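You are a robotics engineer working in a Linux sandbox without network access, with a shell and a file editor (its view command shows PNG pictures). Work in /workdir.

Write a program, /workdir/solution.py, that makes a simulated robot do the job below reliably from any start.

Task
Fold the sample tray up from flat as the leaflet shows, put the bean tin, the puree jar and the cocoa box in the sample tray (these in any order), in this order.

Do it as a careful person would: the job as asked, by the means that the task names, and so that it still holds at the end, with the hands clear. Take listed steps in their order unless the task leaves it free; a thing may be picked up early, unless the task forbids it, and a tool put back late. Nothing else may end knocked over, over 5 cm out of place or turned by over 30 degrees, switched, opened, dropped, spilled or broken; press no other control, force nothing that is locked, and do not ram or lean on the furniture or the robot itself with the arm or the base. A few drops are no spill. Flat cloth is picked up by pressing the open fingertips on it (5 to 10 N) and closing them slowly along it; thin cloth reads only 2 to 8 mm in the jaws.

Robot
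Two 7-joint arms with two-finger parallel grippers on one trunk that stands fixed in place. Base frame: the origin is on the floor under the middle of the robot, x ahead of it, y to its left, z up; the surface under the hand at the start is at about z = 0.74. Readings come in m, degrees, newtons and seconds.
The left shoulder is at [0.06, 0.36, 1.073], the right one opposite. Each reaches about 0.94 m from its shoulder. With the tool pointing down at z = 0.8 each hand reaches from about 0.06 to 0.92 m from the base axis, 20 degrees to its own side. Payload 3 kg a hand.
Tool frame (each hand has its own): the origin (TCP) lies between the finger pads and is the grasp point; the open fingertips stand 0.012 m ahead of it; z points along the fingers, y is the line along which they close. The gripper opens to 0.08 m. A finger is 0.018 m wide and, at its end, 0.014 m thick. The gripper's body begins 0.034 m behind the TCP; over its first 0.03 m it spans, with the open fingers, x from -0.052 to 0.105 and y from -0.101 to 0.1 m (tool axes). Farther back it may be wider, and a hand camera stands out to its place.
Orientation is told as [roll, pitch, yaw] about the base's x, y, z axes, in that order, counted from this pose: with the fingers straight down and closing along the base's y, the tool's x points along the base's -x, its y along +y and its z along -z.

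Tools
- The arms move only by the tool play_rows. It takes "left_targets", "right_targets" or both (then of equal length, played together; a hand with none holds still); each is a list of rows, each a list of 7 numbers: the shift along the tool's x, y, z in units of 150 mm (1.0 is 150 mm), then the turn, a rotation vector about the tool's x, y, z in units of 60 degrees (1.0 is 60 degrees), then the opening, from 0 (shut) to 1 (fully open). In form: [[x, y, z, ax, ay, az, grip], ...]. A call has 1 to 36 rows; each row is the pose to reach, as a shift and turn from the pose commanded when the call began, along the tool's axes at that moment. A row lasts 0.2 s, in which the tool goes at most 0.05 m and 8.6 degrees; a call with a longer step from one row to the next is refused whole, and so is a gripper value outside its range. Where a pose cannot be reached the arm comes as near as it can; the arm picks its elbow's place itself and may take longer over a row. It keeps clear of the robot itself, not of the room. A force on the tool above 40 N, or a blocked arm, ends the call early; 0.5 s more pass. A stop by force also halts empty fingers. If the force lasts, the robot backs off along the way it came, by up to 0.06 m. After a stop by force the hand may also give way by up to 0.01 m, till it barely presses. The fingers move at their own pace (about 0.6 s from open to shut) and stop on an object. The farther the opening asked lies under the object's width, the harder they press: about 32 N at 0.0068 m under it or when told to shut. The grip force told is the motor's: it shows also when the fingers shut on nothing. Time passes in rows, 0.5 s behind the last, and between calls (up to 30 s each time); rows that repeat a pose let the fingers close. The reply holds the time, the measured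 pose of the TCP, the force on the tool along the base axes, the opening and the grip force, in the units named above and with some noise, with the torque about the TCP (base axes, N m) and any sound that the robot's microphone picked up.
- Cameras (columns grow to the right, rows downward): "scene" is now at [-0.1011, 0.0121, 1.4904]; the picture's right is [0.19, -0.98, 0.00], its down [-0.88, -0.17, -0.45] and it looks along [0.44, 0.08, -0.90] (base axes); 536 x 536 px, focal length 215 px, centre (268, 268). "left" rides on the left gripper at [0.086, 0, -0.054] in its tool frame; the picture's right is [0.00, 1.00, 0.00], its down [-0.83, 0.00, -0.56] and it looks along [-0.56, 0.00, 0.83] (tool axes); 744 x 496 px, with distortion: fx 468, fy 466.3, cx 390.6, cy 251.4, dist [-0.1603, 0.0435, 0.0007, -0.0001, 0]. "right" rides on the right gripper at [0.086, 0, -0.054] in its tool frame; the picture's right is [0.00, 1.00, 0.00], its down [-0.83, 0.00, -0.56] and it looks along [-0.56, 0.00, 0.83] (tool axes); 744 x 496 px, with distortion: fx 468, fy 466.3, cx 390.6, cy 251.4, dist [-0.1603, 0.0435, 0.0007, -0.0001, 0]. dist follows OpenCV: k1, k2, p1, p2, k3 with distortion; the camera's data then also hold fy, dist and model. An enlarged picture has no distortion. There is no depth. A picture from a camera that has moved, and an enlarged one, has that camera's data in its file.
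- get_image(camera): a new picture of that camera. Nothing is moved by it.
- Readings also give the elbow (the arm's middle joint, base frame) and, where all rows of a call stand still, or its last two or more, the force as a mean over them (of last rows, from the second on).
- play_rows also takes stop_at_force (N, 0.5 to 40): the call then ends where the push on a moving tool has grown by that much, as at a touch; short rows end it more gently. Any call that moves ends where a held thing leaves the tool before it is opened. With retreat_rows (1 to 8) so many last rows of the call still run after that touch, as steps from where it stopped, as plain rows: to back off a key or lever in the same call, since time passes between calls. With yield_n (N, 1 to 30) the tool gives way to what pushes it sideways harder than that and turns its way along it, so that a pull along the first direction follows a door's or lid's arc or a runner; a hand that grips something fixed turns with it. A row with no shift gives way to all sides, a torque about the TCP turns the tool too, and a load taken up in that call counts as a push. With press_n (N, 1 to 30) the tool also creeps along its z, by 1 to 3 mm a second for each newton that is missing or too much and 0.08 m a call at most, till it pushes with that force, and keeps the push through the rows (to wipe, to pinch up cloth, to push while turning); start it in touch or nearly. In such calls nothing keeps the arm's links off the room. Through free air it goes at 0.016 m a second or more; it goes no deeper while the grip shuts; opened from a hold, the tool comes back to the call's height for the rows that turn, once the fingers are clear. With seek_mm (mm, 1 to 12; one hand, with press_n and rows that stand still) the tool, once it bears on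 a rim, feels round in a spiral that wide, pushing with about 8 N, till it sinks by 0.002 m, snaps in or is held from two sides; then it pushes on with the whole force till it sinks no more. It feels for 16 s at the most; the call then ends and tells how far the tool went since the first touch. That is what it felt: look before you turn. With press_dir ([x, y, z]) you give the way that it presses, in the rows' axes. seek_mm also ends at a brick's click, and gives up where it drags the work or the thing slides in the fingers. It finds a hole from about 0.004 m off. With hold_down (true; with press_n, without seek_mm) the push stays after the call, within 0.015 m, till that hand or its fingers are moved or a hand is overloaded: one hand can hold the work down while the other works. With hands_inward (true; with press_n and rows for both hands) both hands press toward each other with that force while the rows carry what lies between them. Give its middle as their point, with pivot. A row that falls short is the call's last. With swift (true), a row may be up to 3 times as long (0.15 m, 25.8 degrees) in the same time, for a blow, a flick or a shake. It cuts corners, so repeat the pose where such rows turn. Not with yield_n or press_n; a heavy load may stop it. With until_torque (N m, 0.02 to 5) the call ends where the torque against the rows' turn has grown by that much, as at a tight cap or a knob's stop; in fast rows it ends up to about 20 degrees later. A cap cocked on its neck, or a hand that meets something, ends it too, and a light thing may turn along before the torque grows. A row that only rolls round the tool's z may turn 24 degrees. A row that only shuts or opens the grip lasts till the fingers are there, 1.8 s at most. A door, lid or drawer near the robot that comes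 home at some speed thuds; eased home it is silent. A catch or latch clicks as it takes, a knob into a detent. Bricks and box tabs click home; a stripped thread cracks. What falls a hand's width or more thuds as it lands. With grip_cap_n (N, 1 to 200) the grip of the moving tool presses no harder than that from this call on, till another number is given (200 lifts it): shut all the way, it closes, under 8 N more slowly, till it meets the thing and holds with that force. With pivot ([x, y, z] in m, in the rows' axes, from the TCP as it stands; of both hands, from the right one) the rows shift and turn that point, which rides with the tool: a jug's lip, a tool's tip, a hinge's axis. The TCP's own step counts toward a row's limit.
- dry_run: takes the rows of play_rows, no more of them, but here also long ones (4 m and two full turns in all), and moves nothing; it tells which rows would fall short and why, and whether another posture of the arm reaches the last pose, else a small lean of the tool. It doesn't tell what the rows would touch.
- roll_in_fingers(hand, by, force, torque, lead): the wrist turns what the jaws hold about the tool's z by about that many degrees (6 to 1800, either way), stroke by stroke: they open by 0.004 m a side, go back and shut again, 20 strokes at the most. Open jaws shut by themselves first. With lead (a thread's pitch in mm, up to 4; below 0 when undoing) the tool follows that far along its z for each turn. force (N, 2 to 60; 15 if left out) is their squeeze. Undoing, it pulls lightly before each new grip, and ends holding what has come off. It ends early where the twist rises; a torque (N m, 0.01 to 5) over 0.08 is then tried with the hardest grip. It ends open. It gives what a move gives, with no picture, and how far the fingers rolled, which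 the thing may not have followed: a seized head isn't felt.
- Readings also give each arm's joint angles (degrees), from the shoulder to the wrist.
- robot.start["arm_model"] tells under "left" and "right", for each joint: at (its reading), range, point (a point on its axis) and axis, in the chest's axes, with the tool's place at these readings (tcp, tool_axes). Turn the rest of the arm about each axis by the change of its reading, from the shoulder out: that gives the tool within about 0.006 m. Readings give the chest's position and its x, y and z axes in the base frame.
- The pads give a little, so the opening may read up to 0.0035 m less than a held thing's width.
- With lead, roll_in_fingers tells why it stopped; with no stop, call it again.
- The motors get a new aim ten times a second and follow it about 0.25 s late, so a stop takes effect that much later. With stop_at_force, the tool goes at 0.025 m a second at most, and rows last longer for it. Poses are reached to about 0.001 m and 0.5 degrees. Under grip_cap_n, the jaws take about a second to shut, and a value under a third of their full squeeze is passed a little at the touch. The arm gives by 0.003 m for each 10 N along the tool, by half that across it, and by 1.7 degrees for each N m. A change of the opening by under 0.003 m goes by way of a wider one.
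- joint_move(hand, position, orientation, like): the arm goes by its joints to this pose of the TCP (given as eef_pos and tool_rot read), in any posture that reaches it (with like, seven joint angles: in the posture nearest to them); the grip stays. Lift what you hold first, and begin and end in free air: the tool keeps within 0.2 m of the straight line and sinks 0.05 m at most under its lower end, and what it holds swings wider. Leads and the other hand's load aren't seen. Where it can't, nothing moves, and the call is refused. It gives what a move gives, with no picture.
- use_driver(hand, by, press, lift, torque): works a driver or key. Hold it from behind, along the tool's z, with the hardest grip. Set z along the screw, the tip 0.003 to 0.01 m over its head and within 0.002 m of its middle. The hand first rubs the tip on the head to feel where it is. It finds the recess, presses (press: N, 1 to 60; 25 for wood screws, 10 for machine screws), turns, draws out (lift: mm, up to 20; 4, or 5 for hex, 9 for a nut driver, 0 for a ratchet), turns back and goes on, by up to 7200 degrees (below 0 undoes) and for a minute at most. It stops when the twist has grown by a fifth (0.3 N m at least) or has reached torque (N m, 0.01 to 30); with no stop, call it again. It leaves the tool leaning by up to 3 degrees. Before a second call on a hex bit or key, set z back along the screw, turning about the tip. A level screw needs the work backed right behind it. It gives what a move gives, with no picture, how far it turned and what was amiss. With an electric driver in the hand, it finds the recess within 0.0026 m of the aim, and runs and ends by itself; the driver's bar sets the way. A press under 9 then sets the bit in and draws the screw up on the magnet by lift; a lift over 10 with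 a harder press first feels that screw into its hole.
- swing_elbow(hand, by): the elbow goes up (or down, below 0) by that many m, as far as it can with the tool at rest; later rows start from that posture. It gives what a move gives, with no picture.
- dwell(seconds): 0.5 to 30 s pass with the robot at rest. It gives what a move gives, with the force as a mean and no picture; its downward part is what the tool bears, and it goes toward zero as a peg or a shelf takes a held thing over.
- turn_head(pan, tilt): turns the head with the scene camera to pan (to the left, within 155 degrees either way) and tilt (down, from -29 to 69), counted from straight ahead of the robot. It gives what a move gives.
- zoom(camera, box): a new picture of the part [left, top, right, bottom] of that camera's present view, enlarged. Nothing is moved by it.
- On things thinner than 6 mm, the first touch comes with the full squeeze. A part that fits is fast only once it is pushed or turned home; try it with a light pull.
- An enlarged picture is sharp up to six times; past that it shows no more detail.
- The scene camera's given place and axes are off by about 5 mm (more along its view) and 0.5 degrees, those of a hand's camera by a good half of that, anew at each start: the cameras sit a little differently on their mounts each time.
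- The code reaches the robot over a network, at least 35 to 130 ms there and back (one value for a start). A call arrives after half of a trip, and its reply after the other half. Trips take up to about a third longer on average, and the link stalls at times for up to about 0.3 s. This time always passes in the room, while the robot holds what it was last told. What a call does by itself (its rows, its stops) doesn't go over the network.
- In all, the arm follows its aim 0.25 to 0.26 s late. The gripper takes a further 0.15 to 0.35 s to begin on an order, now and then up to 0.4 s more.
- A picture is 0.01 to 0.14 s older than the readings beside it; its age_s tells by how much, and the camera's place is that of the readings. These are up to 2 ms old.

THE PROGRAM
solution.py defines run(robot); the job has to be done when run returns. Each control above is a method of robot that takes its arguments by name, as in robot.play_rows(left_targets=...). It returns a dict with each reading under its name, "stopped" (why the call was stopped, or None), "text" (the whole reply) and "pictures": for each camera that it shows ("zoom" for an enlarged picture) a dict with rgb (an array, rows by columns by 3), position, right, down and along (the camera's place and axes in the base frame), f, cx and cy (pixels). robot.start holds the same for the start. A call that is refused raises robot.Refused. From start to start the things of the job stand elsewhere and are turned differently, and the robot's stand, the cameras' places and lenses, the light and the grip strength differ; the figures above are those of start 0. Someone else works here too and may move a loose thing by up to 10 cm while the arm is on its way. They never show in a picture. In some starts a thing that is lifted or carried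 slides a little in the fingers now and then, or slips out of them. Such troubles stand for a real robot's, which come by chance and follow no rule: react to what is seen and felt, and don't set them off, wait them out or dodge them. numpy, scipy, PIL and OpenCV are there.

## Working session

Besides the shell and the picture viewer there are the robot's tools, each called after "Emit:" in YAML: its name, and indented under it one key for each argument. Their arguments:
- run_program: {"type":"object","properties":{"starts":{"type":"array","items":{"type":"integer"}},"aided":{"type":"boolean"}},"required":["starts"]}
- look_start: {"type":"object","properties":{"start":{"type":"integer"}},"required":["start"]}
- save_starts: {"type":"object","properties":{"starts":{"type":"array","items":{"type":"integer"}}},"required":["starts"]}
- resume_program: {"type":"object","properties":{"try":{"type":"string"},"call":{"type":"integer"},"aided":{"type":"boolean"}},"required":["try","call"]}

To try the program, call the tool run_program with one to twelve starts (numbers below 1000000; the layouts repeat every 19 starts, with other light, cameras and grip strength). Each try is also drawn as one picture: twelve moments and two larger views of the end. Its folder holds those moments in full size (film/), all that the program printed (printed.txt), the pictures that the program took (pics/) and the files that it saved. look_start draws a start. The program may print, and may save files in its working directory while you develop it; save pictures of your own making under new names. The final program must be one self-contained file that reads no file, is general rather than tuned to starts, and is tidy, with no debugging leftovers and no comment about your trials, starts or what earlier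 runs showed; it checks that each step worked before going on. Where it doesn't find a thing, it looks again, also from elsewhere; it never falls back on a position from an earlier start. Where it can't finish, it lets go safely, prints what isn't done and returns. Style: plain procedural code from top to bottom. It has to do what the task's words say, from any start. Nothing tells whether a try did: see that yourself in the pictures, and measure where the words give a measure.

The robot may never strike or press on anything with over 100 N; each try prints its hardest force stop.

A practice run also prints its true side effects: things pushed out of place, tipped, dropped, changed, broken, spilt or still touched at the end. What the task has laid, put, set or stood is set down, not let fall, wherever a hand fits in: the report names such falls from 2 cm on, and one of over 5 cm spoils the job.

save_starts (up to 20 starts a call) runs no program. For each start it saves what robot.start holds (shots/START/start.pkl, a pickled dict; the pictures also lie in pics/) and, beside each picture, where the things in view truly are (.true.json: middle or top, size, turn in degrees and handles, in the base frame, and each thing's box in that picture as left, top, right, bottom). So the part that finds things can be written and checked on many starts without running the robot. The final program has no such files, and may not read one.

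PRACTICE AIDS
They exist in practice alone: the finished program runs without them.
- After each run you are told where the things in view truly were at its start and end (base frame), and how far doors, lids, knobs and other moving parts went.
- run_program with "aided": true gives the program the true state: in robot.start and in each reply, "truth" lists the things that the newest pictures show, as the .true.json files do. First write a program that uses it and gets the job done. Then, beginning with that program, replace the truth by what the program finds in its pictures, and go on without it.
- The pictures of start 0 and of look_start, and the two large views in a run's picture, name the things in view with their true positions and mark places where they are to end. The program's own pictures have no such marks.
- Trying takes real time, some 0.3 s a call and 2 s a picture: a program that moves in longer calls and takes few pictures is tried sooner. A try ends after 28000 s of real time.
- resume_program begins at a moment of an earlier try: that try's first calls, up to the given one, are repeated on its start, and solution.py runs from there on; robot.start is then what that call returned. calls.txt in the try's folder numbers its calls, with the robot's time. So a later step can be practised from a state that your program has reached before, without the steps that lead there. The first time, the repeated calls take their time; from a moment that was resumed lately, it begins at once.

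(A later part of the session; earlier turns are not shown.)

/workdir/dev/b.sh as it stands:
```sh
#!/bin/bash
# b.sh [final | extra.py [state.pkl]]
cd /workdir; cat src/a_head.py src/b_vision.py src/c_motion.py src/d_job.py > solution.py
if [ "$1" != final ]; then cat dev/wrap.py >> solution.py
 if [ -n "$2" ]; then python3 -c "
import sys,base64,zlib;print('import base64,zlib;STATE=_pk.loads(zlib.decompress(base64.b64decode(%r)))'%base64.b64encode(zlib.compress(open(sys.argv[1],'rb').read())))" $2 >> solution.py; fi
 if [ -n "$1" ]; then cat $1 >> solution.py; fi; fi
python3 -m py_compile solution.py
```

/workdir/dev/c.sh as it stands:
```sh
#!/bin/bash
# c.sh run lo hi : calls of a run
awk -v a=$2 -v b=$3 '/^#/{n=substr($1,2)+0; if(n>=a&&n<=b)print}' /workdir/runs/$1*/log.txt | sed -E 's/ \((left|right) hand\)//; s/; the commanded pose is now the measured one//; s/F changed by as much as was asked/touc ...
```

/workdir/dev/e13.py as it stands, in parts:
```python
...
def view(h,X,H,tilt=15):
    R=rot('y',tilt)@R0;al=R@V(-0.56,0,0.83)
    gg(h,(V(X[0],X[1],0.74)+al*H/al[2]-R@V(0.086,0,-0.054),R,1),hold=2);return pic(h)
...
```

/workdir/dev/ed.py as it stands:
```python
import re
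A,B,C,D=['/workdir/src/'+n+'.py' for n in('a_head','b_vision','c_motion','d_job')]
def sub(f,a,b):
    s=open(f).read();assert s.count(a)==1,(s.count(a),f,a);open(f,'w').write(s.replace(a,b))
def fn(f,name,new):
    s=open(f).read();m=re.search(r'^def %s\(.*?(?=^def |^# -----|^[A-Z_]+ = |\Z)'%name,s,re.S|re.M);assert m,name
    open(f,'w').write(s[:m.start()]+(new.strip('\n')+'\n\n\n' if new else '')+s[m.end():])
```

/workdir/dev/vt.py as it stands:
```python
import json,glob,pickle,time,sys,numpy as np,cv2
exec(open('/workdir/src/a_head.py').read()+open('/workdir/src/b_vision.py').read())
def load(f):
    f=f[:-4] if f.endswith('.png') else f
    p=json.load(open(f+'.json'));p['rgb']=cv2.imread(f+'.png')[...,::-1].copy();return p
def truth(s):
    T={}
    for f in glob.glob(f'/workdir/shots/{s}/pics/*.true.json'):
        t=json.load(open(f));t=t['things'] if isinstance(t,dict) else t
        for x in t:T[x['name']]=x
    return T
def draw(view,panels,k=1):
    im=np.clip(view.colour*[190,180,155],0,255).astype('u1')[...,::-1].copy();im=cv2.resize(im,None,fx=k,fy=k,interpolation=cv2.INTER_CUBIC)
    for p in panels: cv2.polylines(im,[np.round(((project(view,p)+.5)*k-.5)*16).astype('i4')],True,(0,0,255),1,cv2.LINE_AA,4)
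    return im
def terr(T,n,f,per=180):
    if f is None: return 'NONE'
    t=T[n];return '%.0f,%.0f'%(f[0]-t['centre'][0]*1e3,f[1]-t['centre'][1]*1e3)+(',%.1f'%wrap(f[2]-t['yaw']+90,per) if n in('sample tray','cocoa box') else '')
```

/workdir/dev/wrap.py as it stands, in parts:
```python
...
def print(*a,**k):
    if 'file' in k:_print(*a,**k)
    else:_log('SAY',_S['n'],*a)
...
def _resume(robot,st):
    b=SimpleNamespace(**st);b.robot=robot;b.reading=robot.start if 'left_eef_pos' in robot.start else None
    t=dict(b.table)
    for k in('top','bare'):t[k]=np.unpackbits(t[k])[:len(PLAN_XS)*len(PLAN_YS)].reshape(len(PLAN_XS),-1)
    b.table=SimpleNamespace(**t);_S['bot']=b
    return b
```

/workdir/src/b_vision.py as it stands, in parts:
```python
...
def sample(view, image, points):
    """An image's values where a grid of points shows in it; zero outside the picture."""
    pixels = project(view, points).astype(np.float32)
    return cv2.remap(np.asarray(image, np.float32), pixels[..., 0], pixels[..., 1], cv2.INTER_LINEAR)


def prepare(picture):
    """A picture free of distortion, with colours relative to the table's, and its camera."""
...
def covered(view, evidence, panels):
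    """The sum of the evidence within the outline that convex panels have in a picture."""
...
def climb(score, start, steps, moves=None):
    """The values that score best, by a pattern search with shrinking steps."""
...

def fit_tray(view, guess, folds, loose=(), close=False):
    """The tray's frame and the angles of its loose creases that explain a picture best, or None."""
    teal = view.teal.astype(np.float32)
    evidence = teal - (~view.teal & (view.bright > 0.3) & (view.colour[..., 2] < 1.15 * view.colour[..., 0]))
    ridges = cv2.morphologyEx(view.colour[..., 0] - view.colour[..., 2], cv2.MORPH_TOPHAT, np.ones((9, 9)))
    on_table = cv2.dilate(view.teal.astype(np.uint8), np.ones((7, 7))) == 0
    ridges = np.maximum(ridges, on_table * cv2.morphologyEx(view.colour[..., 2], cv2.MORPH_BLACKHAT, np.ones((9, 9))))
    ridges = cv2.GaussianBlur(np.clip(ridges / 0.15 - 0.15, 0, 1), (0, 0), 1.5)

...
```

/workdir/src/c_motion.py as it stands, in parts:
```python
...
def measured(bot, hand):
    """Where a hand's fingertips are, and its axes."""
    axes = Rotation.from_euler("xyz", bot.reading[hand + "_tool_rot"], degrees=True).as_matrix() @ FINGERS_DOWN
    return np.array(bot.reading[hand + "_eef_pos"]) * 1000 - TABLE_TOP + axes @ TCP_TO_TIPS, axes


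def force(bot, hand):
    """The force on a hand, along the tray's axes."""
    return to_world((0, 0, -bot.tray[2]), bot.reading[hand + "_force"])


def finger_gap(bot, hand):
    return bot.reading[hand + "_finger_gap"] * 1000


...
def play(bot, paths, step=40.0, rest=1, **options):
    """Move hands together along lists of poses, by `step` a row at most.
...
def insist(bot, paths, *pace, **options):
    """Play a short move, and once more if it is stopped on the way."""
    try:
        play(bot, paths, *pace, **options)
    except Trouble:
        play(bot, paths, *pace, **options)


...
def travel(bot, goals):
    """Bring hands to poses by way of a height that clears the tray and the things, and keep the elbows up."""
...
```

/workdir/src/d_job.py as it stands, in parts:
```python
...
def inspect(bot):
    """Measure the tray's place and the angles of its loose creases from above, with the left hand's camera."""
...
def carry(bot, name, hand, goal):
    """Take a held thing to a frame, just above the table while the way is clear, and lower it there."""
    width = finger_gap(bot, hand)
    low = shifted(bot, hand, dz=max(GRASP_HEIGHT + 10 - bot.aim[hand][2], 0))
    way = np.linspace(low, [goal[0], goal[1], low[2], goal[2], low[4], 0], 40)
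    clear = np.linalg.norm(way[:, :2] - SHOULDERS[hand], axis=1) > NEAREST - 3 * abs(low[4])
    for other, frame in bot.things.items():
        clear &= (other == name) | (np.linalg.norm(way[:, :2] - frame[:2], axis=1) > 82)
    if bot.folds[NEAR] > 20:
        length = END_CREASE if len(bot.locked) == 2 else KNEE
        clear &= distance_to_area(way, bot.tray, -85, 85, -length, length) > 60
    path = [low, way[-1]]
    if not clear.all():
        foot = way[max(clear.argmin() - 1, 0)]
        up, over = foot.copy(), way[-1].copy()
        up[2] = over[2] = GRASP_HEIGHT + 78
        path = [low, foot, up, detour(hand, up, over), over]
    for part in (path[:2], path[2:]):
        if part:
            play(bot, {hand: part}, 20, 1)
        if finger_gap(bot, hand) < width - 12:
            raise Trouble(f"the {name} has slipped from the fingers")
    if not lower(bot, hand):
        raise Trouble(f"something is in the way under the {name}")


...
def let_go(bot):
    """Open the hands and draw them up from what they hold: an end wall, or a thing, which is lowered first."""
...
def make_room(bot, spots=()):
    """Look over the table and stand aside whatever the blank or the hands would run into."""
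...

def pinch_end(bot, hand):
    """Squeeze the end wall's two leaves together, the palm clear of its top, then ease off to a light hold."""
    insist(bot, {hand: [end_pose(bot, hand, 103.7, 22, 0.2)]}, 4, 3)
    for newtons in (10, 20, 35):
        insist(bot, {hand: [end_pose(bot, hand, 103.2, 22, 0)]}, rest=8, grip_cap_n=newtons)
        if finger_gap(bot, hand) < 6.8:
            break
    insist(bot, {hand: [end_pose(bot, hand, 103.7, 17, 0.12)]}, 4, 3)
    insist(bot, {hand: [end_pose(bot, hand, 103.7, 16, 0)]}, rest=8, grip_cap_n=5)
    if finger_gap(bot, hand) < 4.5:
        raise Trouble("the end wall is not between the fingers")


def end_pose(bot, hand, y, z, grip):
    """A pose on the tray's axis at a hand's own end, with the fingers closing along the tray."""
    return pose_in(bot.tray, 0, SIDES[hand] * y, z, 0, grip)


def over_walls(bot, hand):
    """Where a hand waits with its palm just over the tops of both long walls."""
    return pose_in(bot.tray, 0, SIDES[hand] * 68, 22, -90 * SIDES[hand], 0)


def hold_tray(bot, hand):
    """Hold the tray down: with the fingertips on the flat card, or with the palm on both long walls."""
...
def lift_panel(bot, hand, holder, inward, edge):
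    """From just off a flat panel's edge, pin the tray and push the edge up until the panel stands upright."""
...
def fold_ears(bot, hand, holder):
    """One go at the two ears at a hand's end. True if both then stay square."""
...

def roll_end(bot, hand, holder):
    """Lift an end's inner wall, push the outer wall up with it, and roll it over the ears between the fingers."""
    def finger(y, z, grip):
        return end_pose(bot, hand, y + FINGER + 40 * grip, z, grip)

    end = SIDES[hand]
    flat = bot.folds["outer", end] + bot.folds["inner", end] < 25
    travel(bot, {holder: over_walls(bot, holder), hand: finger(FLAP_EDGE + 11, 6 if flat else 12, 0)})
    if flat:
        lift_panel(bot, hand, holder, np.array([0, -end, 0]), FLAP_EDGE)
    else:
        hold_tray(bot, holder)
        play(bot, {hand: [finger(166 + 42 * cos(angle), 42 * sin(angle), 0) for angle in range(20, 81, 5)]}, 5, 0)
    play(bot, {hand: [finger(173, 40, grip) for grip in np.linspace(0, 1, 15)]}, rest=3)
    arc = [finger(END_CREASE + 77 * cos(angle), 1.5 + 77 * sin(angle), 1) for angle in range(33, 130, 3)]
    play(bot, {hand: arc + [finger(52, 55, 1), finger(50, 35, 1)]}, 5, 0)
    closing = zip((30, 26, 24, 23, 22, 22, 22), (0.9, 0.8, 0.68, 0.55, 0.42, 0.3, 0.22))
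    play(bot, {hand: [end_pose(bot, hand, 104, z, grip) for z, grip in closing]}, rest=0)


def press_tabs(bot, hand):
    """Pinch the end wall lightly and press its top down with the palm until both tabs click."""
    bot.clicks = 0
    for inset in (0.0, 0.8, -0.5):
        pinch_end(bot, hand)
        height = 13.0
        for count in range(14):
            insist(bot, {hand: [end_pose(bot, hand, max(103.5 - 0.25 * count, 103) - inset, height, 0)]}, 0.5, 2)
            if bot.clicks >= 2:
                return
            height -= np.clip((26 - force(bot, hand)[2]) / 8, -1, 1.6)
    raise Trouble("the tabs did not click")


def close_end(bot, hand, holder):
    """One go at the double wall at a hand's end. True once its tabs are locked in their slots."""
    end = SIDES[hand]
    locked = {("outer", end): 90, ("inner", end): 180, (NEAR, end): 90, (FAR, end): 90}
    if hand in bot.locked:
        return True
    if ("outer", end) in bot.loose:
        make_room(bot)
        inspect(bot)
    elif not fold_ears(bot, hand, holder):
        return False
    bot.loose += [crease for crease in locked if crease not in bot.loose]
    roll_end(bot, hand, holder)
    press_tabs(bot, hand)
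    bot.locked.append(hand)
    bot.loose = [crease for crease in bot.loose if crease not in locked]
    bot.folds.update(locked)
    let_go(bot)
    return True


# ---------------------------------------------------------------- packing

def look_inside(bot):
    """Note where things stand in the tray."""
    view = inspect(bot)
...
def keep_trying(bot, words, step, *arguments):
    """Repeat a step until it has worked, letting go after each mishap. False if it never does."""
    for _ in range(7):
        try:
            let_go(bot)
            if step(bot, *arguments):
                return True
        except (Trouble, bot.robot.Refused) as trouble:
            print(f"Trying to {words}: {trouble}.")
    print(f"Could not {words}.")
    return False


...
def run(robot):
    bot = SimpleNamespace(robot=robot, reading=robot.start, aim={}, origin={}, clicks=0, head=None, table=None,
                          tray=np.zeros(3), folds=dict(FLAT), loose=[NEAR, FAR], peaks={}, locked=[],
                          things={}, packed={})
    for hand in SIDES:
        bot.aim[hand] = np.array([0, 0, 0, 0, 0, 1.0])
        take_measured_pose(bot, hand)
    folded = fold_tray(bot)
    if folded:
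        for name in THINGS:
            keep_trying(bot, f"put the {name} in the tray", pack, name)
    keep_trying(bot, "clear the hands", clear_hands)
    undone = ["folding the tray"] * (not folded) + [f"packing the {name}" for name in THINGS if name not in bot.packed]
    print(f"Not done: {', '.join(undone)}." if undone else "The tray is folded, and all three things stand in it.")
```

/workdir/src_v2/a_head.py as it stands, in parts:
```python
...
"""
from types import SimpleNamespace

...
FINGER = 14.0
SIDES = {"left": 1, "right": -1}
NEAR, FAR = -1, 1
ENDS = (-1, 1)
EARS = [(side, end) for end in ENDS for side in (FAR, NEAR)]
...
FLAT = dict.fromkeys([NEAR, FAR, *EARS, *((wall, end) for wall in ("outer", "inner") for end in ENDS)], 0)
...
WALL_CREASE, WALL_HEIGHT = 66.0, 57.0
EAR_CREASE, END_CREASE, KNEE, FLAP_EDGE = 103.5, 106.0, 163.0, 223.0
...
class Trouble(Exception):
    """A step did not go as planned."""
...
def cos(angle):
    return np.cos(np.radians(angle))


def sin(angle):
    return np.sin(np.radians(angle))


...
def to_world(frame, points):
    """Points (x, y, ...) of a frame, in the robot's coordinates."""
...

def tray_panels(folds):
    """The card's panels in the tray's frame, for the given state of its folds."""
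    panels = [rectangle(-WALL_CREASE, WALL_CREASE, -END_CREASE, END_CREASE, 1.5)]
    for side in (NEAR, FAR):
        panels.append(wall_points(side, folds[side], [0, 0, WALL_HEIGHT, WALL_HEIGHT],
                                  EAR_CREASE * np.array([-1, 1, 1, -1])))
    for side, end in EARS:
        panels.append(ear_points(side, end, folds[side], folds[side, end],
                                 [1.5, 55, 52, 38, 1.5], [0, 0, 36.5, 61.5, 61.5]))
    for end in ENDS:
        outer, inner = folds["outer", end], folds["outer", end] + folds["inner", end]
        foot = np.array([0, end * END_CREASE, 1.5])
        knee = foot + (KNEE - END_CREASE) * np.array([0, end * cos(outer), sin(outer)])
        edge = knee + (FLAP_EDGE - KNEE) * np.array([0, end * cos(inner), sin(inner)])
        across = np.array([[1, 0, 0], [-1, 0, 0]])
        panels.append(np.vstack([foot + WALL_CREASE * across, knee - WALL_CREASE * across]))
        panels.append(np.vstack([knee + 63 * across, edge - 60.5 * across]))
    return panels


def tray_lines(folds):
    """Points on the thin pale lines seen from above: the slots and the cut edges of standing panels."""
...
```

```bash
cd /workdir; cat > /tmp/e.py <<'E'
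import sys;sys.path.insert(0,'/workdir/dev')
from ed import *
fn(B,'fit_tray','''
def angles_to_try(crease):
    if crease in EARS:
        return range(-28, 101, 4)
    if crease in (NEAR, FAR):
        return range(0, 125, 4)
    return range(0, 91, 10) if crease[0] == "outer" else range(0, 181, 15)


def fit_tray(view, guess, folds, loose=(), close=False):
    """The tray's frame and the angles of its loose creases that explain a picture best, or None."""
    teal = view.teal.astype(np.float32)
    evidence = teal - (~view.teal & (view.bright > 0.3) & (view.colour[..., 2] < 1.15 * view.colour[..., 0]))
    # The card's brown cut edges are redder than its face and darker than the table.
    ridges = cv2.morphologyEx(view.colour[..., 0] - view.colour[..., 2], cv2.MORPH_TOPHAT, np.ones((9, 9)))
    on_table = cv2.dilate(view.teal.astype(np.uint8), np.ones((7, 7))) == 0
    ridges = np.maximum(ridges, on_table * cv2.morphologyEx(view.colour[..., 2], cv2.MORPH_BLACKHAT, np.ones((9, 9))))
    ridges = cv2.GaussianBlur(np.clip(ridges / 0.15 - 0.15, 0, 1), (0, 0), 1.5)
    least, most = ([angles_to_try(crease)[k] for crease in loose] for k in (0, -1))

    def state(values):
        return values[:3] * (1, 1, 0.5), {**folds, **dict(zip(loose, np.clip(values[3:], least, most)))}

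    def total(image, values):
        frame, angles = state(values)
        return covered(view, image, [to_world(frame, panel) for panel in tray_panels(angles)])

    def score(values):
        frame, angles = state(values)
        lines = sample(view, ridges, to_world(frame, tray_lines(angles))[None]).sum() if close else 0
        # An ear counts as folded only if its edge shows there.
        return total(evidence, values) + 25 * lines - 150 * sum(angles[ear] > 45 for ear in EARS)

    def scan(values, creases):
        trials = np.array(list(product(*map(angles_to_try, creases))))
        candidates = np.tile(values, (len(trials), 1))
        candidates[:, [3 + loose.index(crease) for crease in creases]] = trials
        return max([values, *candidates], key=score)

    values = np.array([guess[0], guess[1], 2 * guess[2]] + [folds[crease] for crease in loose], float)
    moves = np.eye(len(values))
    groups = [[("outer", end), ("inner", end)] for end in ENDS if ("outer", end) in loose]
    for creases in groups:
        values = scan(values, creases)
    groups += [[crease] for crease in loose if crease in (NEAR, FAR, *EARS)]
    values = climb(score, values, (16, 8, 4, 2, 1), moves[:3])
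    # The base may also shift under its walls while their tops stay where they are.
    shear = np.array([1, 0, 0] + [crease if crease in (NEAR, FAR) else 0 for crease in loose])
    for _ in range(2 if loose else 0):
        for creases in groups:
            values = scan(values, creases)
        values = max((values + shear * shift for shift in range(-12, 13, 2)), key=score)
        values = climb(score, values, (2, 1, 0.5), np.vstack([moves, shear]))
    area = total(np.ones_like(teal), values)
    if total(teal, values) > 0.45 * area and total(view.cream.astype(np.float32), values) < 0.2 * area:
        return state(values)
    return None
''')
sub(A,"from types import","from itertools import product\nfrom types import")
sub(A,'''    for side in (NEAR, FAR):
        if folds[side] > 45:''','''    for end in ENDS:
        if 30 < folds["outer", end] + folds["inner", end] < 170:
            lines.append(np.linspace(*end_panels(end, folds)[1][2:], 60))
    for side in (NEAR, FAR):
        if folds[side] > 45:''')
sub(A,'''    for end in ENDS:
        outer, inner = folds["outer", end], folds["outer", end] + folds["inner", end]
        foot = np.array([0, end * END_CREASE, 1.5])
        knee = foot + (KNEE - END_CREASE) * np.array([0, end * cos(outer), sin(outer)])
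        edge = knee + (FLAP_EDGE - KNEE) * np.array([0, end * cos(inner), sin(inner)])
        across = np.array([[1, 0, 0], [-1, 0, 0]])
        panels.append(np.vstack([foot + WALL_CREASE * across, knee - WALL_CREASE * across]))
        panels.append(np.vstack([knee + 63 * across, edge - 60.5 * across]))
    return panels
''','''    return panels + [panel for end in ENDS for panel in end_panels(end, folds)]
''')
sub(A,'def tray_panels(','''def end_panels(end, folds):
    """An end's outer and inner wall; the last two corners of each are its outer edge."""
    outer, inner = folds["outer", end], folds["outer", end] + folds["inner", end]
    foot = np.array([0, end * END_CREASE, 1.5])
    knee = foot + (KNEE - END_CREASE) * np.array([0, end * cos(outer), sin(outer)])
    edge = knee + (FLAP_EDGE - KNEE) * np.array([0, end * cos(inner), sin(inner)])
    across = np.array([[1, 0, 0], [-1, 0, 0]])
    return [np.vstack([foot + WALL_CREASE * across, knee - WALL_CREASE * across]),
            np.vstack([knee + 63 * across, edge - 60.5 * across])]


def tray_panels(''')
E
python3 /tmp/e.py; cat > /tmp/t.py <<'E'
import sys;sys.path.insert(0,'/workdir/dev')
from vt import *
import re
for run,ns,sw in (('044_start2',(255,335,359,383,407,431,502),0),('044_start16',(309,352,386,423),0),('044_start5',(359,424,467),1),('043_start16',(388,416),0)):
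    L=[l for l in open(f'/workdir/runs/{run}/log.txt') if l.startswith('INSPECT')]
    F=[f for f in sorted(glob.glob(f'/workdir/runs/{run}/pics/*_left.png'))]
    calls=[int(l.split()[0][1:]) for l in open(f'/workdir/runs/{run}/log.txt') if 'get_image left' in l]
    for l in L:
        n=int(l.split()[1]);tr=dict((a,int(b)) for a,b in re.findall(r'(\w+)=(-?\d+)',l))
        if n not in ns:continue
        f=F[1+calls.index(n)];g=np.array(l.split('[')[1].split(']')[0].split(),float)
        v=prepare(load(f));fo={**FLAT,NEAR:86,FAR:86,**dict.fromkeys(EARS,86)};lo=[NEAR,FAR,('outer',-1),('inner',-1),('outer',1),('inner',1)]
        t=time.time();r=fit_tray(v,g+(4,-5,2),fo,lo,True);G=lambda k:tr.get(k,0);T=[[G(e+'ow'),G(e+'wt')+G(e+'iw')] for e in ('lr' if sw else 'rl')]
        print(run[-2:],n,r and ((r[0]-g).round().tolist(),[round(r[1][k]) for k in lo]),T,round(time.time()-t,1))
E
python3 /tmp/t.py
```

```text
t2 255 ([0.0, 1.0, 0.0], [88, 85, 0, 0, 0, 0]) [[0, 0], [0, 0]] 1.2
t2 335 ([-0.0, -2.0, 0.0], [86, 86, 52, 106, 0, 4]) [[52, 111], [0, 0]] 1.3
t2 359 ([-2.0, -0.0, -0.0], [88, 82, 20, 105, 0, 0]) [[41, 84], [0, 0]] 1.2
t2 383 ([-0.0, -3.0, 0.0], [88, 86, 60, 75, 2, 1]) [[52, 84], [0, 0]] 1.1
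t2 407 ([0.0, -2.0, -0.0], [85, 88, 58, 109, 1, 2]) [[52, 89], [0, 0]] 1.3
t2 431 ([-1.0, -2.0, -0.0], [82, 89, 5, 130, 2, 0]) [[52, 81], [0, 0]] 1.4
t2 502 ([0.0, -2.0, 0.0], [84, 88, 50, 90, 2, 1]) [[52, 90], [0, 0]] 1.2
16 309 ([0.0, -1.0, -0.0], [87, 83, 2, 0, 0, 6]) [[0, 0], [0, 0]] 1.2
16 352 ([0.0, -2.0, -0.0], [87, 80, 16, 40, 0, 6]) [[14, 44], [0, 0]] 1.3
16 386 ([0.0, 0.0, -0.0], [85, 84, 87, 32, 0, 3]) [[90, 179], [0, 0]] 1.2
16 423 ([-4.0, -2.0, -0.0], [88, 80, 90, 29, 90, 16]) [[90, 179], [90, 180]] 1.0
t5 359 ([-0.0, 0.0, 0.0], [88, 86, 0, 0, 0, 0]) [[0, 0], [0, 0]] 1.1
t5 424 ([-0.0, 0.0, -0.0], [86, 86, 90, 71, 0, 0]) [[90, 179], [0, 0]] 1.2
t5 467 ([0.0, 0.0, 0.0], [84, 88, 90, 76, 90, 75]) [[90, 180], [90, 179]] 1.2
16 388 ([1.0, -4.0, 0.0], [78, 84, 28, 74, 0, 6]) [[47, 57], [0, 0]] 1.2
16 416 ([0.0, 0.0, 0.0], [76, 86, 87, 73, 0, 2]) [[90, 180], [0, 0]] 1.2
```

```bash
cd /workdir; cat > /tmp/e.py <<'E'
import sys;sys.path.insert(0,'/workdir/dev')
from ed import *
fn(D,'pinch_end','')
fn(D,'roll_end','''
def roll_end(bot, hand, holder):
    """Lift an end's inner wall, push the outer wall up with it, and roll it over the ears between the fingers."""
    def finger(y, z, grip):
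        return end_pose(bot, hand, y + FINGER + 40 * grip, z, grip)

    end = SIDES[hand]
    slope = bot.folds["outer", end] + bot.folds["inner", end]
    first = finger(FLAP_EDGE + 11, 6 if slope < 25 else 12, 0) if slope < 85 else finger(200, 56, 1)
    travel(bot, {holder: over_walls(bot, holder), hand: first})
    if slope < 25:
        lift_panel(bot, hand, holder, np.array([0, -end, 0]), FLAP_EDGE)
    else:
        hold_tray(bot, holder)
    if 25 <= slope < 85:
        play(bot, {hand: [finger(166 + 42 * cos(angle), 42 * sin(angle), 0) for angle in range(20, 81, 5)]}, 5, 0)
    if slope < 85:
        play(bot, {hand: [finger(173, 40, grip) for grip in np.linspace(0, 1, 15)]}, rest=3)
        arc = [finger(END_CREASE + 77 * cos(angle), 1.5 + 77 * sin(angle), 1) for angle in range(33, 130, 3)]
        play(bot, {hand: arc + [finger(52, 55, 1), finger(50, 35, 1)]}, 5, 0)
        closing = zip((30, 26, 24, 23, 22, 22, 22), (0.9, 0.8, 0.68, 0.55, 0.42, 0.3, 0.22))
        play(bot, {hand: [end_pose(bot, hand, 104, z, grip) for z, grip in closing]}, rest=0)
    else:
        # A wall that has been bent before is too limp to pull the outer one up; it is levered over the ears.
        play(bot, {hand: [finger(y, z, 1) for y, z in ((150, 66), (100, 66), (86, 57), (74, 48))]}, 4, 0)
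        play(bot, {hand: [finger(74, 48, grip) for grip in np.linspace(1, 0.3, 12)]}, rest=3)
        play(bot, {hand: [finger(74, 36, 0.3), end_pose(bot, hand, 103, 22, 0.22)]}, 2, 0)
''')
fn(D,'press_tabs','''
def press_tabs(bot, hand):
    """Squeeze the end wall's leaves together, then press its top down with the palm until both tabs click."""
    for lean in (5.5, 3.5, 7.5, 5.5):
        insist(bot, {hand: [end_pose(bot, hand, 103.7, 22, 0.2)]}, 4, 3)
        for newtons in (10, 20, 35):
            insist(bot, {hand: [end_pose(bot, hand, 103.7, 22, 0)]}, rest=8, grip_cap_n=newtons)
            if finger_gap(bot, hand) < 6.8:
                break
        if finger_gap(bot, hand) < 4:
            raise Trouble("the end wall is not between the fingers")
        # The fingers only keep the wall upright: a hard grip or lean would take up the palm's push.
        y, z = 104.0, 22.0
        for _ in range(20):
            insist(bot, {hand: [end_pose(bot, hand, y, z, 0)]}, 1, 3, grip_cap_n=5)
            if bot.clicks >= 2:
                return
            _, outward, upward = force(bot, hand) * (1, SIDES[hand], 1)
            y += np.clip((outward - lean) / 10, -0.4, 0.8)
            z -= np.clip((28 - upward) / 8, -1, 2)
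''')
fn(D,'close_end','''
def close_end(bot, hand, holder):
    """One go at the double wall at a hand's end. True if it then stands by itself, locked by its tabs."""
    end = SIDES[hand]
    outer, inner = ("outer", end), ("inner", end)
    if outer in bot.loose:
        make_room(bot)
        inspect(bot)
    elif fold_ears(bot, hand, holder):
        bot.loose = [crease for crease in bot.loose if crease not in ((NEAR, end), (FAR, end))] + [outer, inner]
    else:
        return False
    if bot.folds[outer] < 78:
        bot.clicks = 0
    if bot.clicks < 2:
        roll_end(bot, hand, holder)
        press_tabs(bot, hand)
        let_go(bot)
        inspect(bot)
    if bot.folds[outer] < 78:
        return False
    bot.loose = bot.loose[:-2]
    bot.folds.update({outer: 90, inner: 180, (NEAR, end): 90, (FAR, end): 90})
    return True
''')
sub(D,"length = END_CREASE if len(bot.locked) == 2 else KNEE","length = END_CREASE if all(bot.folds[\"outer\", end] == 90 for end in ENDS) else KNEE")
sub(D,"peaks={}, locked=[],","peaks={},")
E
python3 /tmp/e.py; cat > dev/r4.py <<'E'
def main(robot):
    bot=_resume(robot,STATE)
    bot.loose=[NEAR,FAR,(FAR,1),(NEAR,1),('outer',-1),('inner',-1)];bot.folds.update({(NEAR,-1):88,(FAR,-1):86})
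    keep_trying(bot,'r',close_end,'right','left') and keep_trying(bot,'l',close_end,'left','right')
E
dev/b.sh dev/r4.py runs/044_start2/state335.pkl
```

```text
(no output)
```

Emit:
resume_program:
  try: "044_start2"
  call: 334
  aided: true

```text
start 2: the program ran to its end; ended at 877 s after 113 calls; force stops 1, the hardest at 40 N; side effects: none; picture: runs/046_start2/film.png
truly, at the start (base frame, m): sample tray middle [0.616, -0.098, 0.741], turned -103.0 degrees; bean tin middle [0.512, 0.259, 0.765], turned -135.0 degrees; sample tray inside top [0.62, -0.099, 0.742], turned -103.0 degrees; puree jar middle [0.523, -0.284, 0.766], turned -74.0 degrees; cocoa box middle [0.762, -0.35, 0.763], turned 106.0 degrees; sample tray right inner wall middle [0.573, -0.289, 0.741], turned to 0.0 degrees (shut 90.0, open 0.0); sample tray right front ear middle [0.496, -0.207, 0.741], turned to 0.0 degrees (shut 90.0, open 0.0); sample tray left inner wall middle [0.659, 0.093, 0.741], turned to -0.0 degrees (shut 90.0, open 0.0); sample tray right wall top middle [0.58, -0.259, 0.741], turned to 0.0 degrees (shut 90.0, open 0.0); sample tray left wall top middle [0.653, 0.063, 0.741], turned to -0.0 degrees (shut 90.0, open 0.0); sample tray right outer wall middle [0.587, -0.229, 0.741], turned to -0.0 degrees (shut 90.0, open 0.0); sample tray left outer wall middle [0.646, 0.033, 0.741], turned to 0.0 degrees (shut 90.0, open 0.0); sample tray left front ear middle [0.555, 0.052, 0.741], turned to 0.0 degrees (shut 90.0, open 0.0); sample tray left back ear middle [0.736, 0.011, 0.741], turned to 0.0 degrees (shut 90.0, open 0.0); sample tray right back ear middle [0.678, -0.248, 0.741], turned to 0.0 degrees (shut 90.0, open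 0.0); sample tray front wall middle [0.524, -0.077, 0.741], turned to 0.0 degrees (shut 90.0, open 0.0)
truly, at the end (base frame, m): sample tray middle [0.554, -0.01, 0.741], turned -92.0 degrees; bean tin middle [0.652, 0.302, 0.765], turned -135.0 degrees; sample tray inside top [0.558, -0.01, 0.742], turned -92.0 degrees; puree jar middle [0.528, -0.419, 0.764], turned -74.0 degrees; cocoa box middle [0.762, -0.35, 0.763], turned 106.0 degrees; sample tray left wall top middle [0.557, 0.093, 0.798], turned to 87.7 degrees (shut 90.0, open 0.0); sample tray right wall top middle [0.551, -0.114, 0.798], turned to 91.7 degrees (shut 90.0, open 0.0); sample tray back wall middle [0.622, -0.012, 0.77], turned to 86.2 degrees (shut 90.0, open 0.0); sample tray front wall middle [0.488, -0.008, 0.77], turned to 90.3 degrees (shut 90.0, open 0.0); sample tray left inner wall middle [0.557, 0.091, 0.77], turned to 91.6 degrees (shut 90.0, open 0.0); sample tray left outer wall middle [0.558, 0.096, 0.77], turned to 89.5 degrees (shut 90.0, open 0.0); sample tray left back ear middle [0.596, 0.092, 0.77], turned to 89.6 degrees (shut 90.0, open 0.0); sample tray left front ear middle [0.521, 0.094, 0.768], turned to 89.6 degrees (shut 90.0, open 0.0); sample tray right inner wall middle [0.551, -0.111, 0.77], turned to 87.5 degrees (shut 90.0, open 0.0); sample tray right outer wall middle [0.551, -0.116, 0.77], turned to 89.5 degrees (shut 90.0, open 0.0); sample tray right back ear middle [0.589, -0.115, 0.77], turned to 89.6 degrees (shut 90.0, open 0.0)
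truly, parts that move: sample tray right inner wall turns from 90 (shut) to 0 (open) degrees: 0 at the start, 0 to 121.6 on the way, 87.5 at the end; sample tray right front ear turns from 90 (shut) to 0 (open) degrees: 0 at the start, 0 to 91.8 on the way, 89.6 at the end; sample tray left inner wall turns from 90 (shut) to 0 (open) degrees: -0 at the start, -0 to 137.4 on the way, 91.6 at the end; sample tray right wall top turns from 90 (shut) to 0 (open) degrees: 0 at the start, 0 to 92 on the way, 91.7 at the end; sample tray left wall top turns from 90 (shut) to 0 (open) degrees: -0 at the start, -0 to 89 on the way, 87.7 at the end; sample tray right outer wall turns from 90 (shut) to 0 (open) degrees: -0 at the start, -0 to 90.5 on the way, 89.5 at the end; sample tray left outer wall turns from 90 (shut) to 0 (open) degrees: 0 at the start, 0 to 90.6 on the way, 89.5 at the end; sample tray left front ear turns from 90 (shut) to 0 (open) degrees: 0 at the start, 0 to 90.2 on the way, 89.6 at the end
```

```bash
cd /workdir; r=$(ls runs | tail -1); echo $r; X='meet_edge|travel|survey' C=130 dev/c.sh $r 1 95 | head -62; grep -E "^(SAY|CRASH|INSPECT|END)" runs/$r/log.txt | cut -c1-170
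```

```text
046_start2
#11 inspect get_image left
#14 hold_tray<roll_end l [1.3 67.3 11.5] F [0.0 -0.4 0.9] g0.0 stopped in row 12: touch t699 j15,4
#15 bear_down<hold_tray l [4.7 66.6 11.4] F [1.1 2.3 21.7] g0.0 t701 j16,4
#16 roll_end r [-0.4 -126.1 56.0] F [-2.5 0.8 12.5] g80.2 t709 j16,7
#17 roll_end r [-1.0 -100.3 50.0] F [-0.1 -0.2 -0.1] g24.4 t712 j16,6
#18 roll_end r [-1.1 -104.1 24.4] F [-0.6 0.5 0.6] g17.7 t716 j16,5
#19 press_tabs r [-0.6 -103.9 24.4] F [0.5 -0.1 -0.7] g16.1 t718 j16,5
#20 press_tabs r [-0.4 -107.6 24.6] F [0.4 -6.9 -0.7] g5.9 t721 j16,5
#21 press_tabs r [-0.4 -107.6 24.6] F [-0.5 -6.7 2.4] g5.9 t722 j16,5
#22 press_tabs r [-0.3 -107.6 24.6] F [1.1 -7.4 5.0] g5.9 t724 j16,5
#23 press_tabs r [-0.2 -107.5 24.5] F [-4.2 -9.6 12.4] g5.9 t726 j16,5
#24 press_tabs r [-0.1 -107.4 24.5] F [-1.7 -6.6 13.9] g5.9 t727 j16,5
#25 press_tabs r [-0.1 -107.3 24.5] F [-4.1 -8.3 18.3] g5.9 t729 j16,5
#26 press_tabs r [0.0 -107.3 24.5] F [-4.7 -8.5 19.9] g5.9 t730 j16,5
#27 press_tabs r [0.2 -107.2 24.4] F [-9.0 -7.2 23.9] g5.9 t732 j16,5
#28 press_tabs r [0.4 -107.4 24.0] F [-6.6 -7.6 22.9] g6.1 t733 j16,5
#29 press_tabs r [1.0 -107.3 23.5] F [-6.4 -7.5 22.8] g6.1 t734 j16,5
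#30 press_tabs r [1.1 -107.3 23.3] F [-7.4 -8.6 25.7] g6.2 t736 j16,5
#31 press_tabs r [1.2 -107.3 23.1] F [-5.0 -5.3 23.4] g6.2 t737 j16,5
#32 press_tabs r [1.3 -107.3 23.0] F [-4.3 -6.8 25.4] g6.2 t739 j16,5
#33 press_tabs r [1.4 -107.0 22.9] F [-4.6 -4.8 23.4] g6.2 t740 j16,5
#34 press_tabs r [1.7 -107.0 22.1] F [-4.6 -5.5 25.7] g6.2 t741 j16,5
#35 press_tabs r [1.8 -107.0 21.9] F [-4.4 -5.8 25.8] g6.2 t743 j16,5
#36 press_tabs r [1.9 -107.1 21.1] F [-4.6 -4.6 24.7] g6.3 heard: click click t744 j16,5
#37 let_go r [-0.7 -105.8 12.7] F [-0.8 -0.4 2.5] g65.2 stopped in row 1: F passed its limit at 40 N  t745 j16,4
#48 inspect get_image left
#57 inspect get_image left
#60 touch_down<lift_panel l [-1.1 248.1 0.4] F [-0.5 -0.2 -0.4] g0.0 stopped in row 15: touch t782 j7,2
#61 lift_panel<roll_end l [-1.5 248.1 2.0] F [0.4 0.5 -0.5] g0.0 t783 j7,2
#62 hold_tray<lift_panel r [0.4 -68.4 12.0] F [-0.3 0.5 0.0] g0.2 stopped in row 12: touch t786 j7,2
#63 bear_down<hold_tray r [2.3 -67.9 11.4] F [-0.9 -4.0 23.0] g0.2 t788 j7,2
#64 lift_panel<roll_end l [-1.7 241.5 3.1] F [0.7 0.0 -0.6] g0.0 t790 j7,2
#89 lift_panel<roll_end l [-2.4 184.1 46.5] F [0.7 0.4 0.3] g0.0 t825 j9,2
#90 roll_end l [-1.7 227.3 40.8] F [-1.1 -0.2 0.9] g79.9 t829 j8,2
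#91 roll_end l [-2.6 106.4 51.7] F [0.5 0.8 0.8] g79.9 t837 j10,2
#92 roll_end l [-3.0 103.7 35.9] F [-0.5 -0.6 0.5] g79.9 t838 j9,2
#93 roll_end l [-2.4 102.0 22.9] F [0.3 -2.8 -0.2] g18.0 t841 j9,2
#94 press_tabs l [-2.8 101.8 23.1] F [0.8 -3.2 -0.8] g16.6 t842 j9,2
#95 press_tabs l [-2.7 105.3 22.5] F [0.6 4.5 0.4] g6.3 t845 j9,2
INSPECT 11 [553.3 -6.9 -1.9] [86 86 80 90 52 106] TRUE [555 -11 -2.0] bw=85 fw=86 lbe=81 lfe=89 rbe=86 rfe=90 riw=69 row=52 rwt=42
SAY 37 Trying to r: stopped in row 1 (right hand): the force on the tool passed its limit at 40 N (the readings are from after the stop); the commanded pose is now the me
INSPECT 48 [554.8 -5.9 -1.4] [88 91 82 90 90 83] TRUE [556 -11 -2.0] bw=88 fw=88 lbe=81 lfe=89 rbe=90 rfe=90 riw=87 row=90 rwt=92
INSPECT 57 [555.3 -5.9 -1.4] [88 90 82 90] TRUE [556 -11 -2.0] bw=88 fw=88 lbe=81 lfe=89 rbe=90 rfe=90 riw=87 row=90 rwt=92
INSPECT 113 [553.2 -5.9 -1.9] [90 89 90 90] TRUE [554 -10 -2.0] bw=86 fw=90 lbe=90 lfe=90 liw=92 low=90 lwt=88 rbe=90 rfe=90 riw=88 row=90 rwt=92
END 113 cpu 6.8 wall 17:25:43 from 17:20:45
```

```bash
cd /workdir; cat > dev/lifts.py <<'E'
import sys,glob,re
for run in sys.argv[1:]:
  for d in sorted(glob.glob(f'/workdir/runs/{run}*')):
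    L=open(d+'/log.txt').read().split('\n')
    for i,l in enumerate(L):
        if ' meet_edge<' in L[i-1] and ' lift_panel<' in l:
            g=lambda s:re.findall(r'\[([^]]*)\]',s)
            td=[x for x in L[max(0,i-45):i] if 'touch_down<lift_panel' in x][-1]
            nx=next((x for x in L[i:] if x.startswith(('INSPECT','SAY'))),'')
            n=0
            while ' meet_edge<' in L[i-1-n]:n+=1
            print(d[-11:],l.split()[0],'wall' if 'crease' in l else 'end ','gr',g(td)[0].split()[2],'n',n,'|'.join(g(L[i-k])[0].split()[2]+' '+g(L[i-k])[1] for k in(2,1)),'@',g(L[i-1])[0].split()[:2],'end F',g(l)[1],'->',(g(nx)[1][:14] if nx.startswith('INS') else nx[-40:]))
E
python3 dev/lifts.py 041 042 043 044 046
```

```text
042_start19 #50 end  gr 0.6 n 12 0.7 0.6 -1.6 0.1|0.8 0.3 -5.4 0.2 @ ['-1.4', '-235.9'] end F -1.1 -0.3 -0.7 -> 86 88 0 0
042_start19 #133 end  gr 0.5 n 12 0.3 -0.7 2.9 0.2|0.3 -1.6 5.0 1.3 @ ['-0.1', '236.8'] end F 0.2 1.0 0.2 -> 86 90
043_start16 #78 wall gr 0.2 n 10 0.3 -3.4 -1.2 1.0|0.3 -4.0 -1.7 -0.1 @ ['-136.3', '-63.8'] end F 0.3 0.0 0.0 -> 16 6
043_start16 #139 wall gr 0.5 n 16 0.5 -3.3 -1.4 0.4|0.4 -5.7 -2.7 0.7 @ ['-133.0', '-65.2'] end F -1.9 -1.6 1.0 -> 88 4
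043_start16 #196 wall gr 0.3 n 13 0.5 1.2 -0.5 0.1|0.7 3.2 0.0 -0.1 @ ['135.6', '-63.8'] end F 2.4 0.0 2.5 -> 88 86
043_start16 #371 end  gr 0.4 n 10 0.3 1.4 -2.7 1.0|0.5 1.7 -4.0 0.1 @ ['-2.4', '-236.9'] end F -0.1 -1.0 0.1 ->  commanded pose is now the measured one.
043_start16 #536 end  gr 0.4 n 13 0.5 -0.5 3.1 1.9|0.5 -0.7 3.7 -0.2 @ ['-0.2', '234.8'] end F 0.2 0.9 1.2 ->  commanded pose is now the measured one.
/043_start2 #83 wall gr 0.4 n 20 0.4 -1.8 0.0 0.3|0.6 -3.2 -0.2 0.1 @ ['-131.7', '-66.7'] end F -0.8 0.5 0.3 -> 0 0
/043_start2 #126 wall gr 0.2 n 23 0.6 -3.2 -1.5 0.7|0.4 -4.3 -1.7 0.3 @ ['-130.9', '-66.6'] end F -2.1 0.1 2.2 -> 86 0
/043_start2 #169 wall gr 0.3 n 7 0.2 2.7 0.0 0.0|0.2 3.1 0.8 -0.7 @ ['138.7', '-65.4'] end F 1.2 0.2 2.2 -> 86 87
044_start16 #99 wall gr 0.6 n 16 1.1 -3.9 -2.2 1.0|1.1 -4.8 -3.3 0.6 @ ['-134.2', '-67.7'] end F -0.3 0.6 -0.5 -> 25 8
044_start16 #149 wall gr 0.3 n 26 1.3 -3.0 -1.0 1.5|0.5 -4.9 0.1 0.8 @ ['-130.6', '-67.1'] end F -2.1 0.1 0.1 -> 86 4
044_start16 #205 wall gr 0.2 n 12 0.4 3.8 -0.8 2.3|0.6 3.8 0.2 0.2 @ ['135.8', '-63.1'] end F 1.2 0.2 1.0 -> 86 86
044_start16 #333 end  gr 0.3 n 14 0.4 1.1 -3.5 -0.2|0.4 1.6 -6.0 1.1 @ ['0.1', '-235.3'] end F -0.4 0.0 0.1 -> the end wall is not between the fingers.
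044_start16 #404 end  gr 0.6 n 7 0.5 0.6 3.2 0.3|0.9 0.4 4.8 0.0 @ ['1.0', '238.3'] end F 1.3 0.7 0.7 -> 84 84
/044_start2 #120 wall gr 0.2 n 21 0.4 -4.3 -3.2 2.0|0.4 -5.9 -2.1 2.5 @ ['-131.5', '-65.5'] end F -1.8 1.2 -0.2 -> 87 0
/044_start2 #178 wall gr 0.4 n 13 0.4 3.0 -0.8 1.1|0.4 4.7 -1.1 0.9 @ ['138.1', '-65.7'] end F 2.3 0.2 2.0 -> 86 88
/044_start2 #270 end  gr 0.2 n 6 0.9 -0.4 -3.8 2.1|0.9 -0.4 -5.1 1.5 @ ['-0.8', '-241.3'] end F -0.1 -1.5 -0.2 ->  right end wall: the tabs did not click.
/044_start5 #170 wall gr 0.4 n 13 0.3 -2.9 -1.0 -0.6|0.3 -4.6 -3.9 0.5 @ ['-136.0', '-66.4'] end F 0.1 -0.2 0.9 -> 26 0
/044_start5 #277 wall gr 0.5 n 11 0.4 2.8 0.7 -0.3|0.7 5.2 -0.8 -0.6 @ ['136.2', '-66.0'] end F 1.3 0.0 2.6 -> 86 88
/044_start5 #380 end  gr 0.5 n 11 0.4 1.5 -5.9 3.3|0.5 0.9 -6.2 -0.3 @ ['0.3', '-237.4'] end F 0.7 -1.5 0.8 -> 86 86 86 89
/044_start5 #446 end  gr 0.3 n 13 0.8 0.6 3.7 0.4|0.9 1.4 5.5 -1.1 @ ['0.5', '236.9'] end F 0.9 1.3 0.1 -> 84 88
/046_start2 #89 end  gr 0.4 n 24 0.3 -1.4 4.2 3.7|0.4 -1.4 5.3 1.3 @ ['-1.5', '231.9'] end F 0.7 0.4 0.3 -> 90 89 90 90
```

```bash
cd /workdir; cat > /tmp/e.py <<'E'
import sys;sys.path.insert(0,'/workdir/dev')
from ed import *
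fn(D,'press_tabs','''
def press_tabs(bot, hand):
    """Squeeze the end wall's leaves together, then press its top down with the palm until both tabs click."""
    for lean in (5.5, 3.5, 7.5, 5.5):
        insist(bot, {hand: [end_pose(bot, hand, 103.7, 22, 0.2)]}, 4, 3)
        for newtons in (10, 20, 35):
            insist(bot, {hand: [end_pose(bot, hand, 103.7, 22, 0)]}, rest=8, grip_cap_n=newtons)
            if finger_gap(bot, hand) < 6.8:
                break
        if finger_gap(bot, hand) < 4:
            raise Trouble("the end wall is not between the fingers")
        # Now the fingers only keep the wall upright: a hard grip or lean would take up the palm's push.
        y, z = 104.0, 14.5
        insist(bot, {hand: [end_pose(bot, hand, 103, 22, 0.13), end_pose(bot, hand, 103, 16.5, 0.13)]}, 2, 3)
        insist(bot, {hand: [end_pose(bot, hand, y, 16.5, 0)]}, rest=12, grip_cap_n=5)
        for _ in range(14):
            if bot.clicks >= 2:
                break
            insist(bot, {hand: [end_pose(bot, hand, y, z, 0)]}, 0.5, 2)
            _, outward, upward = force(bot, hand) * (1, SIDES[hand], 1)
            y += np.clip((outward - lean) / 10, -0.4, 0.8)
            z -= np.clip((28 - upward) / 8, -1, 1.8)
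        insist(bot, {hand: [end_pose(bot, hand, y, measured(bot, hand)[0][2] + 0.5, 0)]}, 2, 2)
        if bot.clicks >= 2:
            return
''')
sub(D,'''    for _ in range(7):
        try:
            let_go''','''    for _ in range(9):
        try:
            let_go''')
E
python3 /tmp/e.py; dev/b.sh; cat > dev/s.sh <<'E'
#!/bin/bash
# s.sh n : brief of the last n runs
cd /workdir; for r in $(ls -d runs/* | tail -${1:-1}); do echo "== $r $(grep -c 'DONE crease_long' $r/log.txt) walls; press $(grep -c ' insist<press_tabs' $r/log.txt); $(grep '^END' $r/log.txt)"; grep -E "^(SAY|CRASH)|its limit|blocked|out of reach|Error|^  File|thud|TILT" $r/log.txt | grep -vE "^RAISE|^SAY.*(its limit|left the tool)" | sed -E 's/ \(the readings.*//; s/F passed its limit at/STOP/; s/Trying to //' | cut -c1-${C:-170} | head -${H:-14}; grep '^INSIDE' $r/log.txt | tail -1;  grep '^INSPECT' $r/log.txt | tail -1 | sed 's/.*TRUE//'; done
E
chmod +x dev/s.sh
```

```text
(no output)
```

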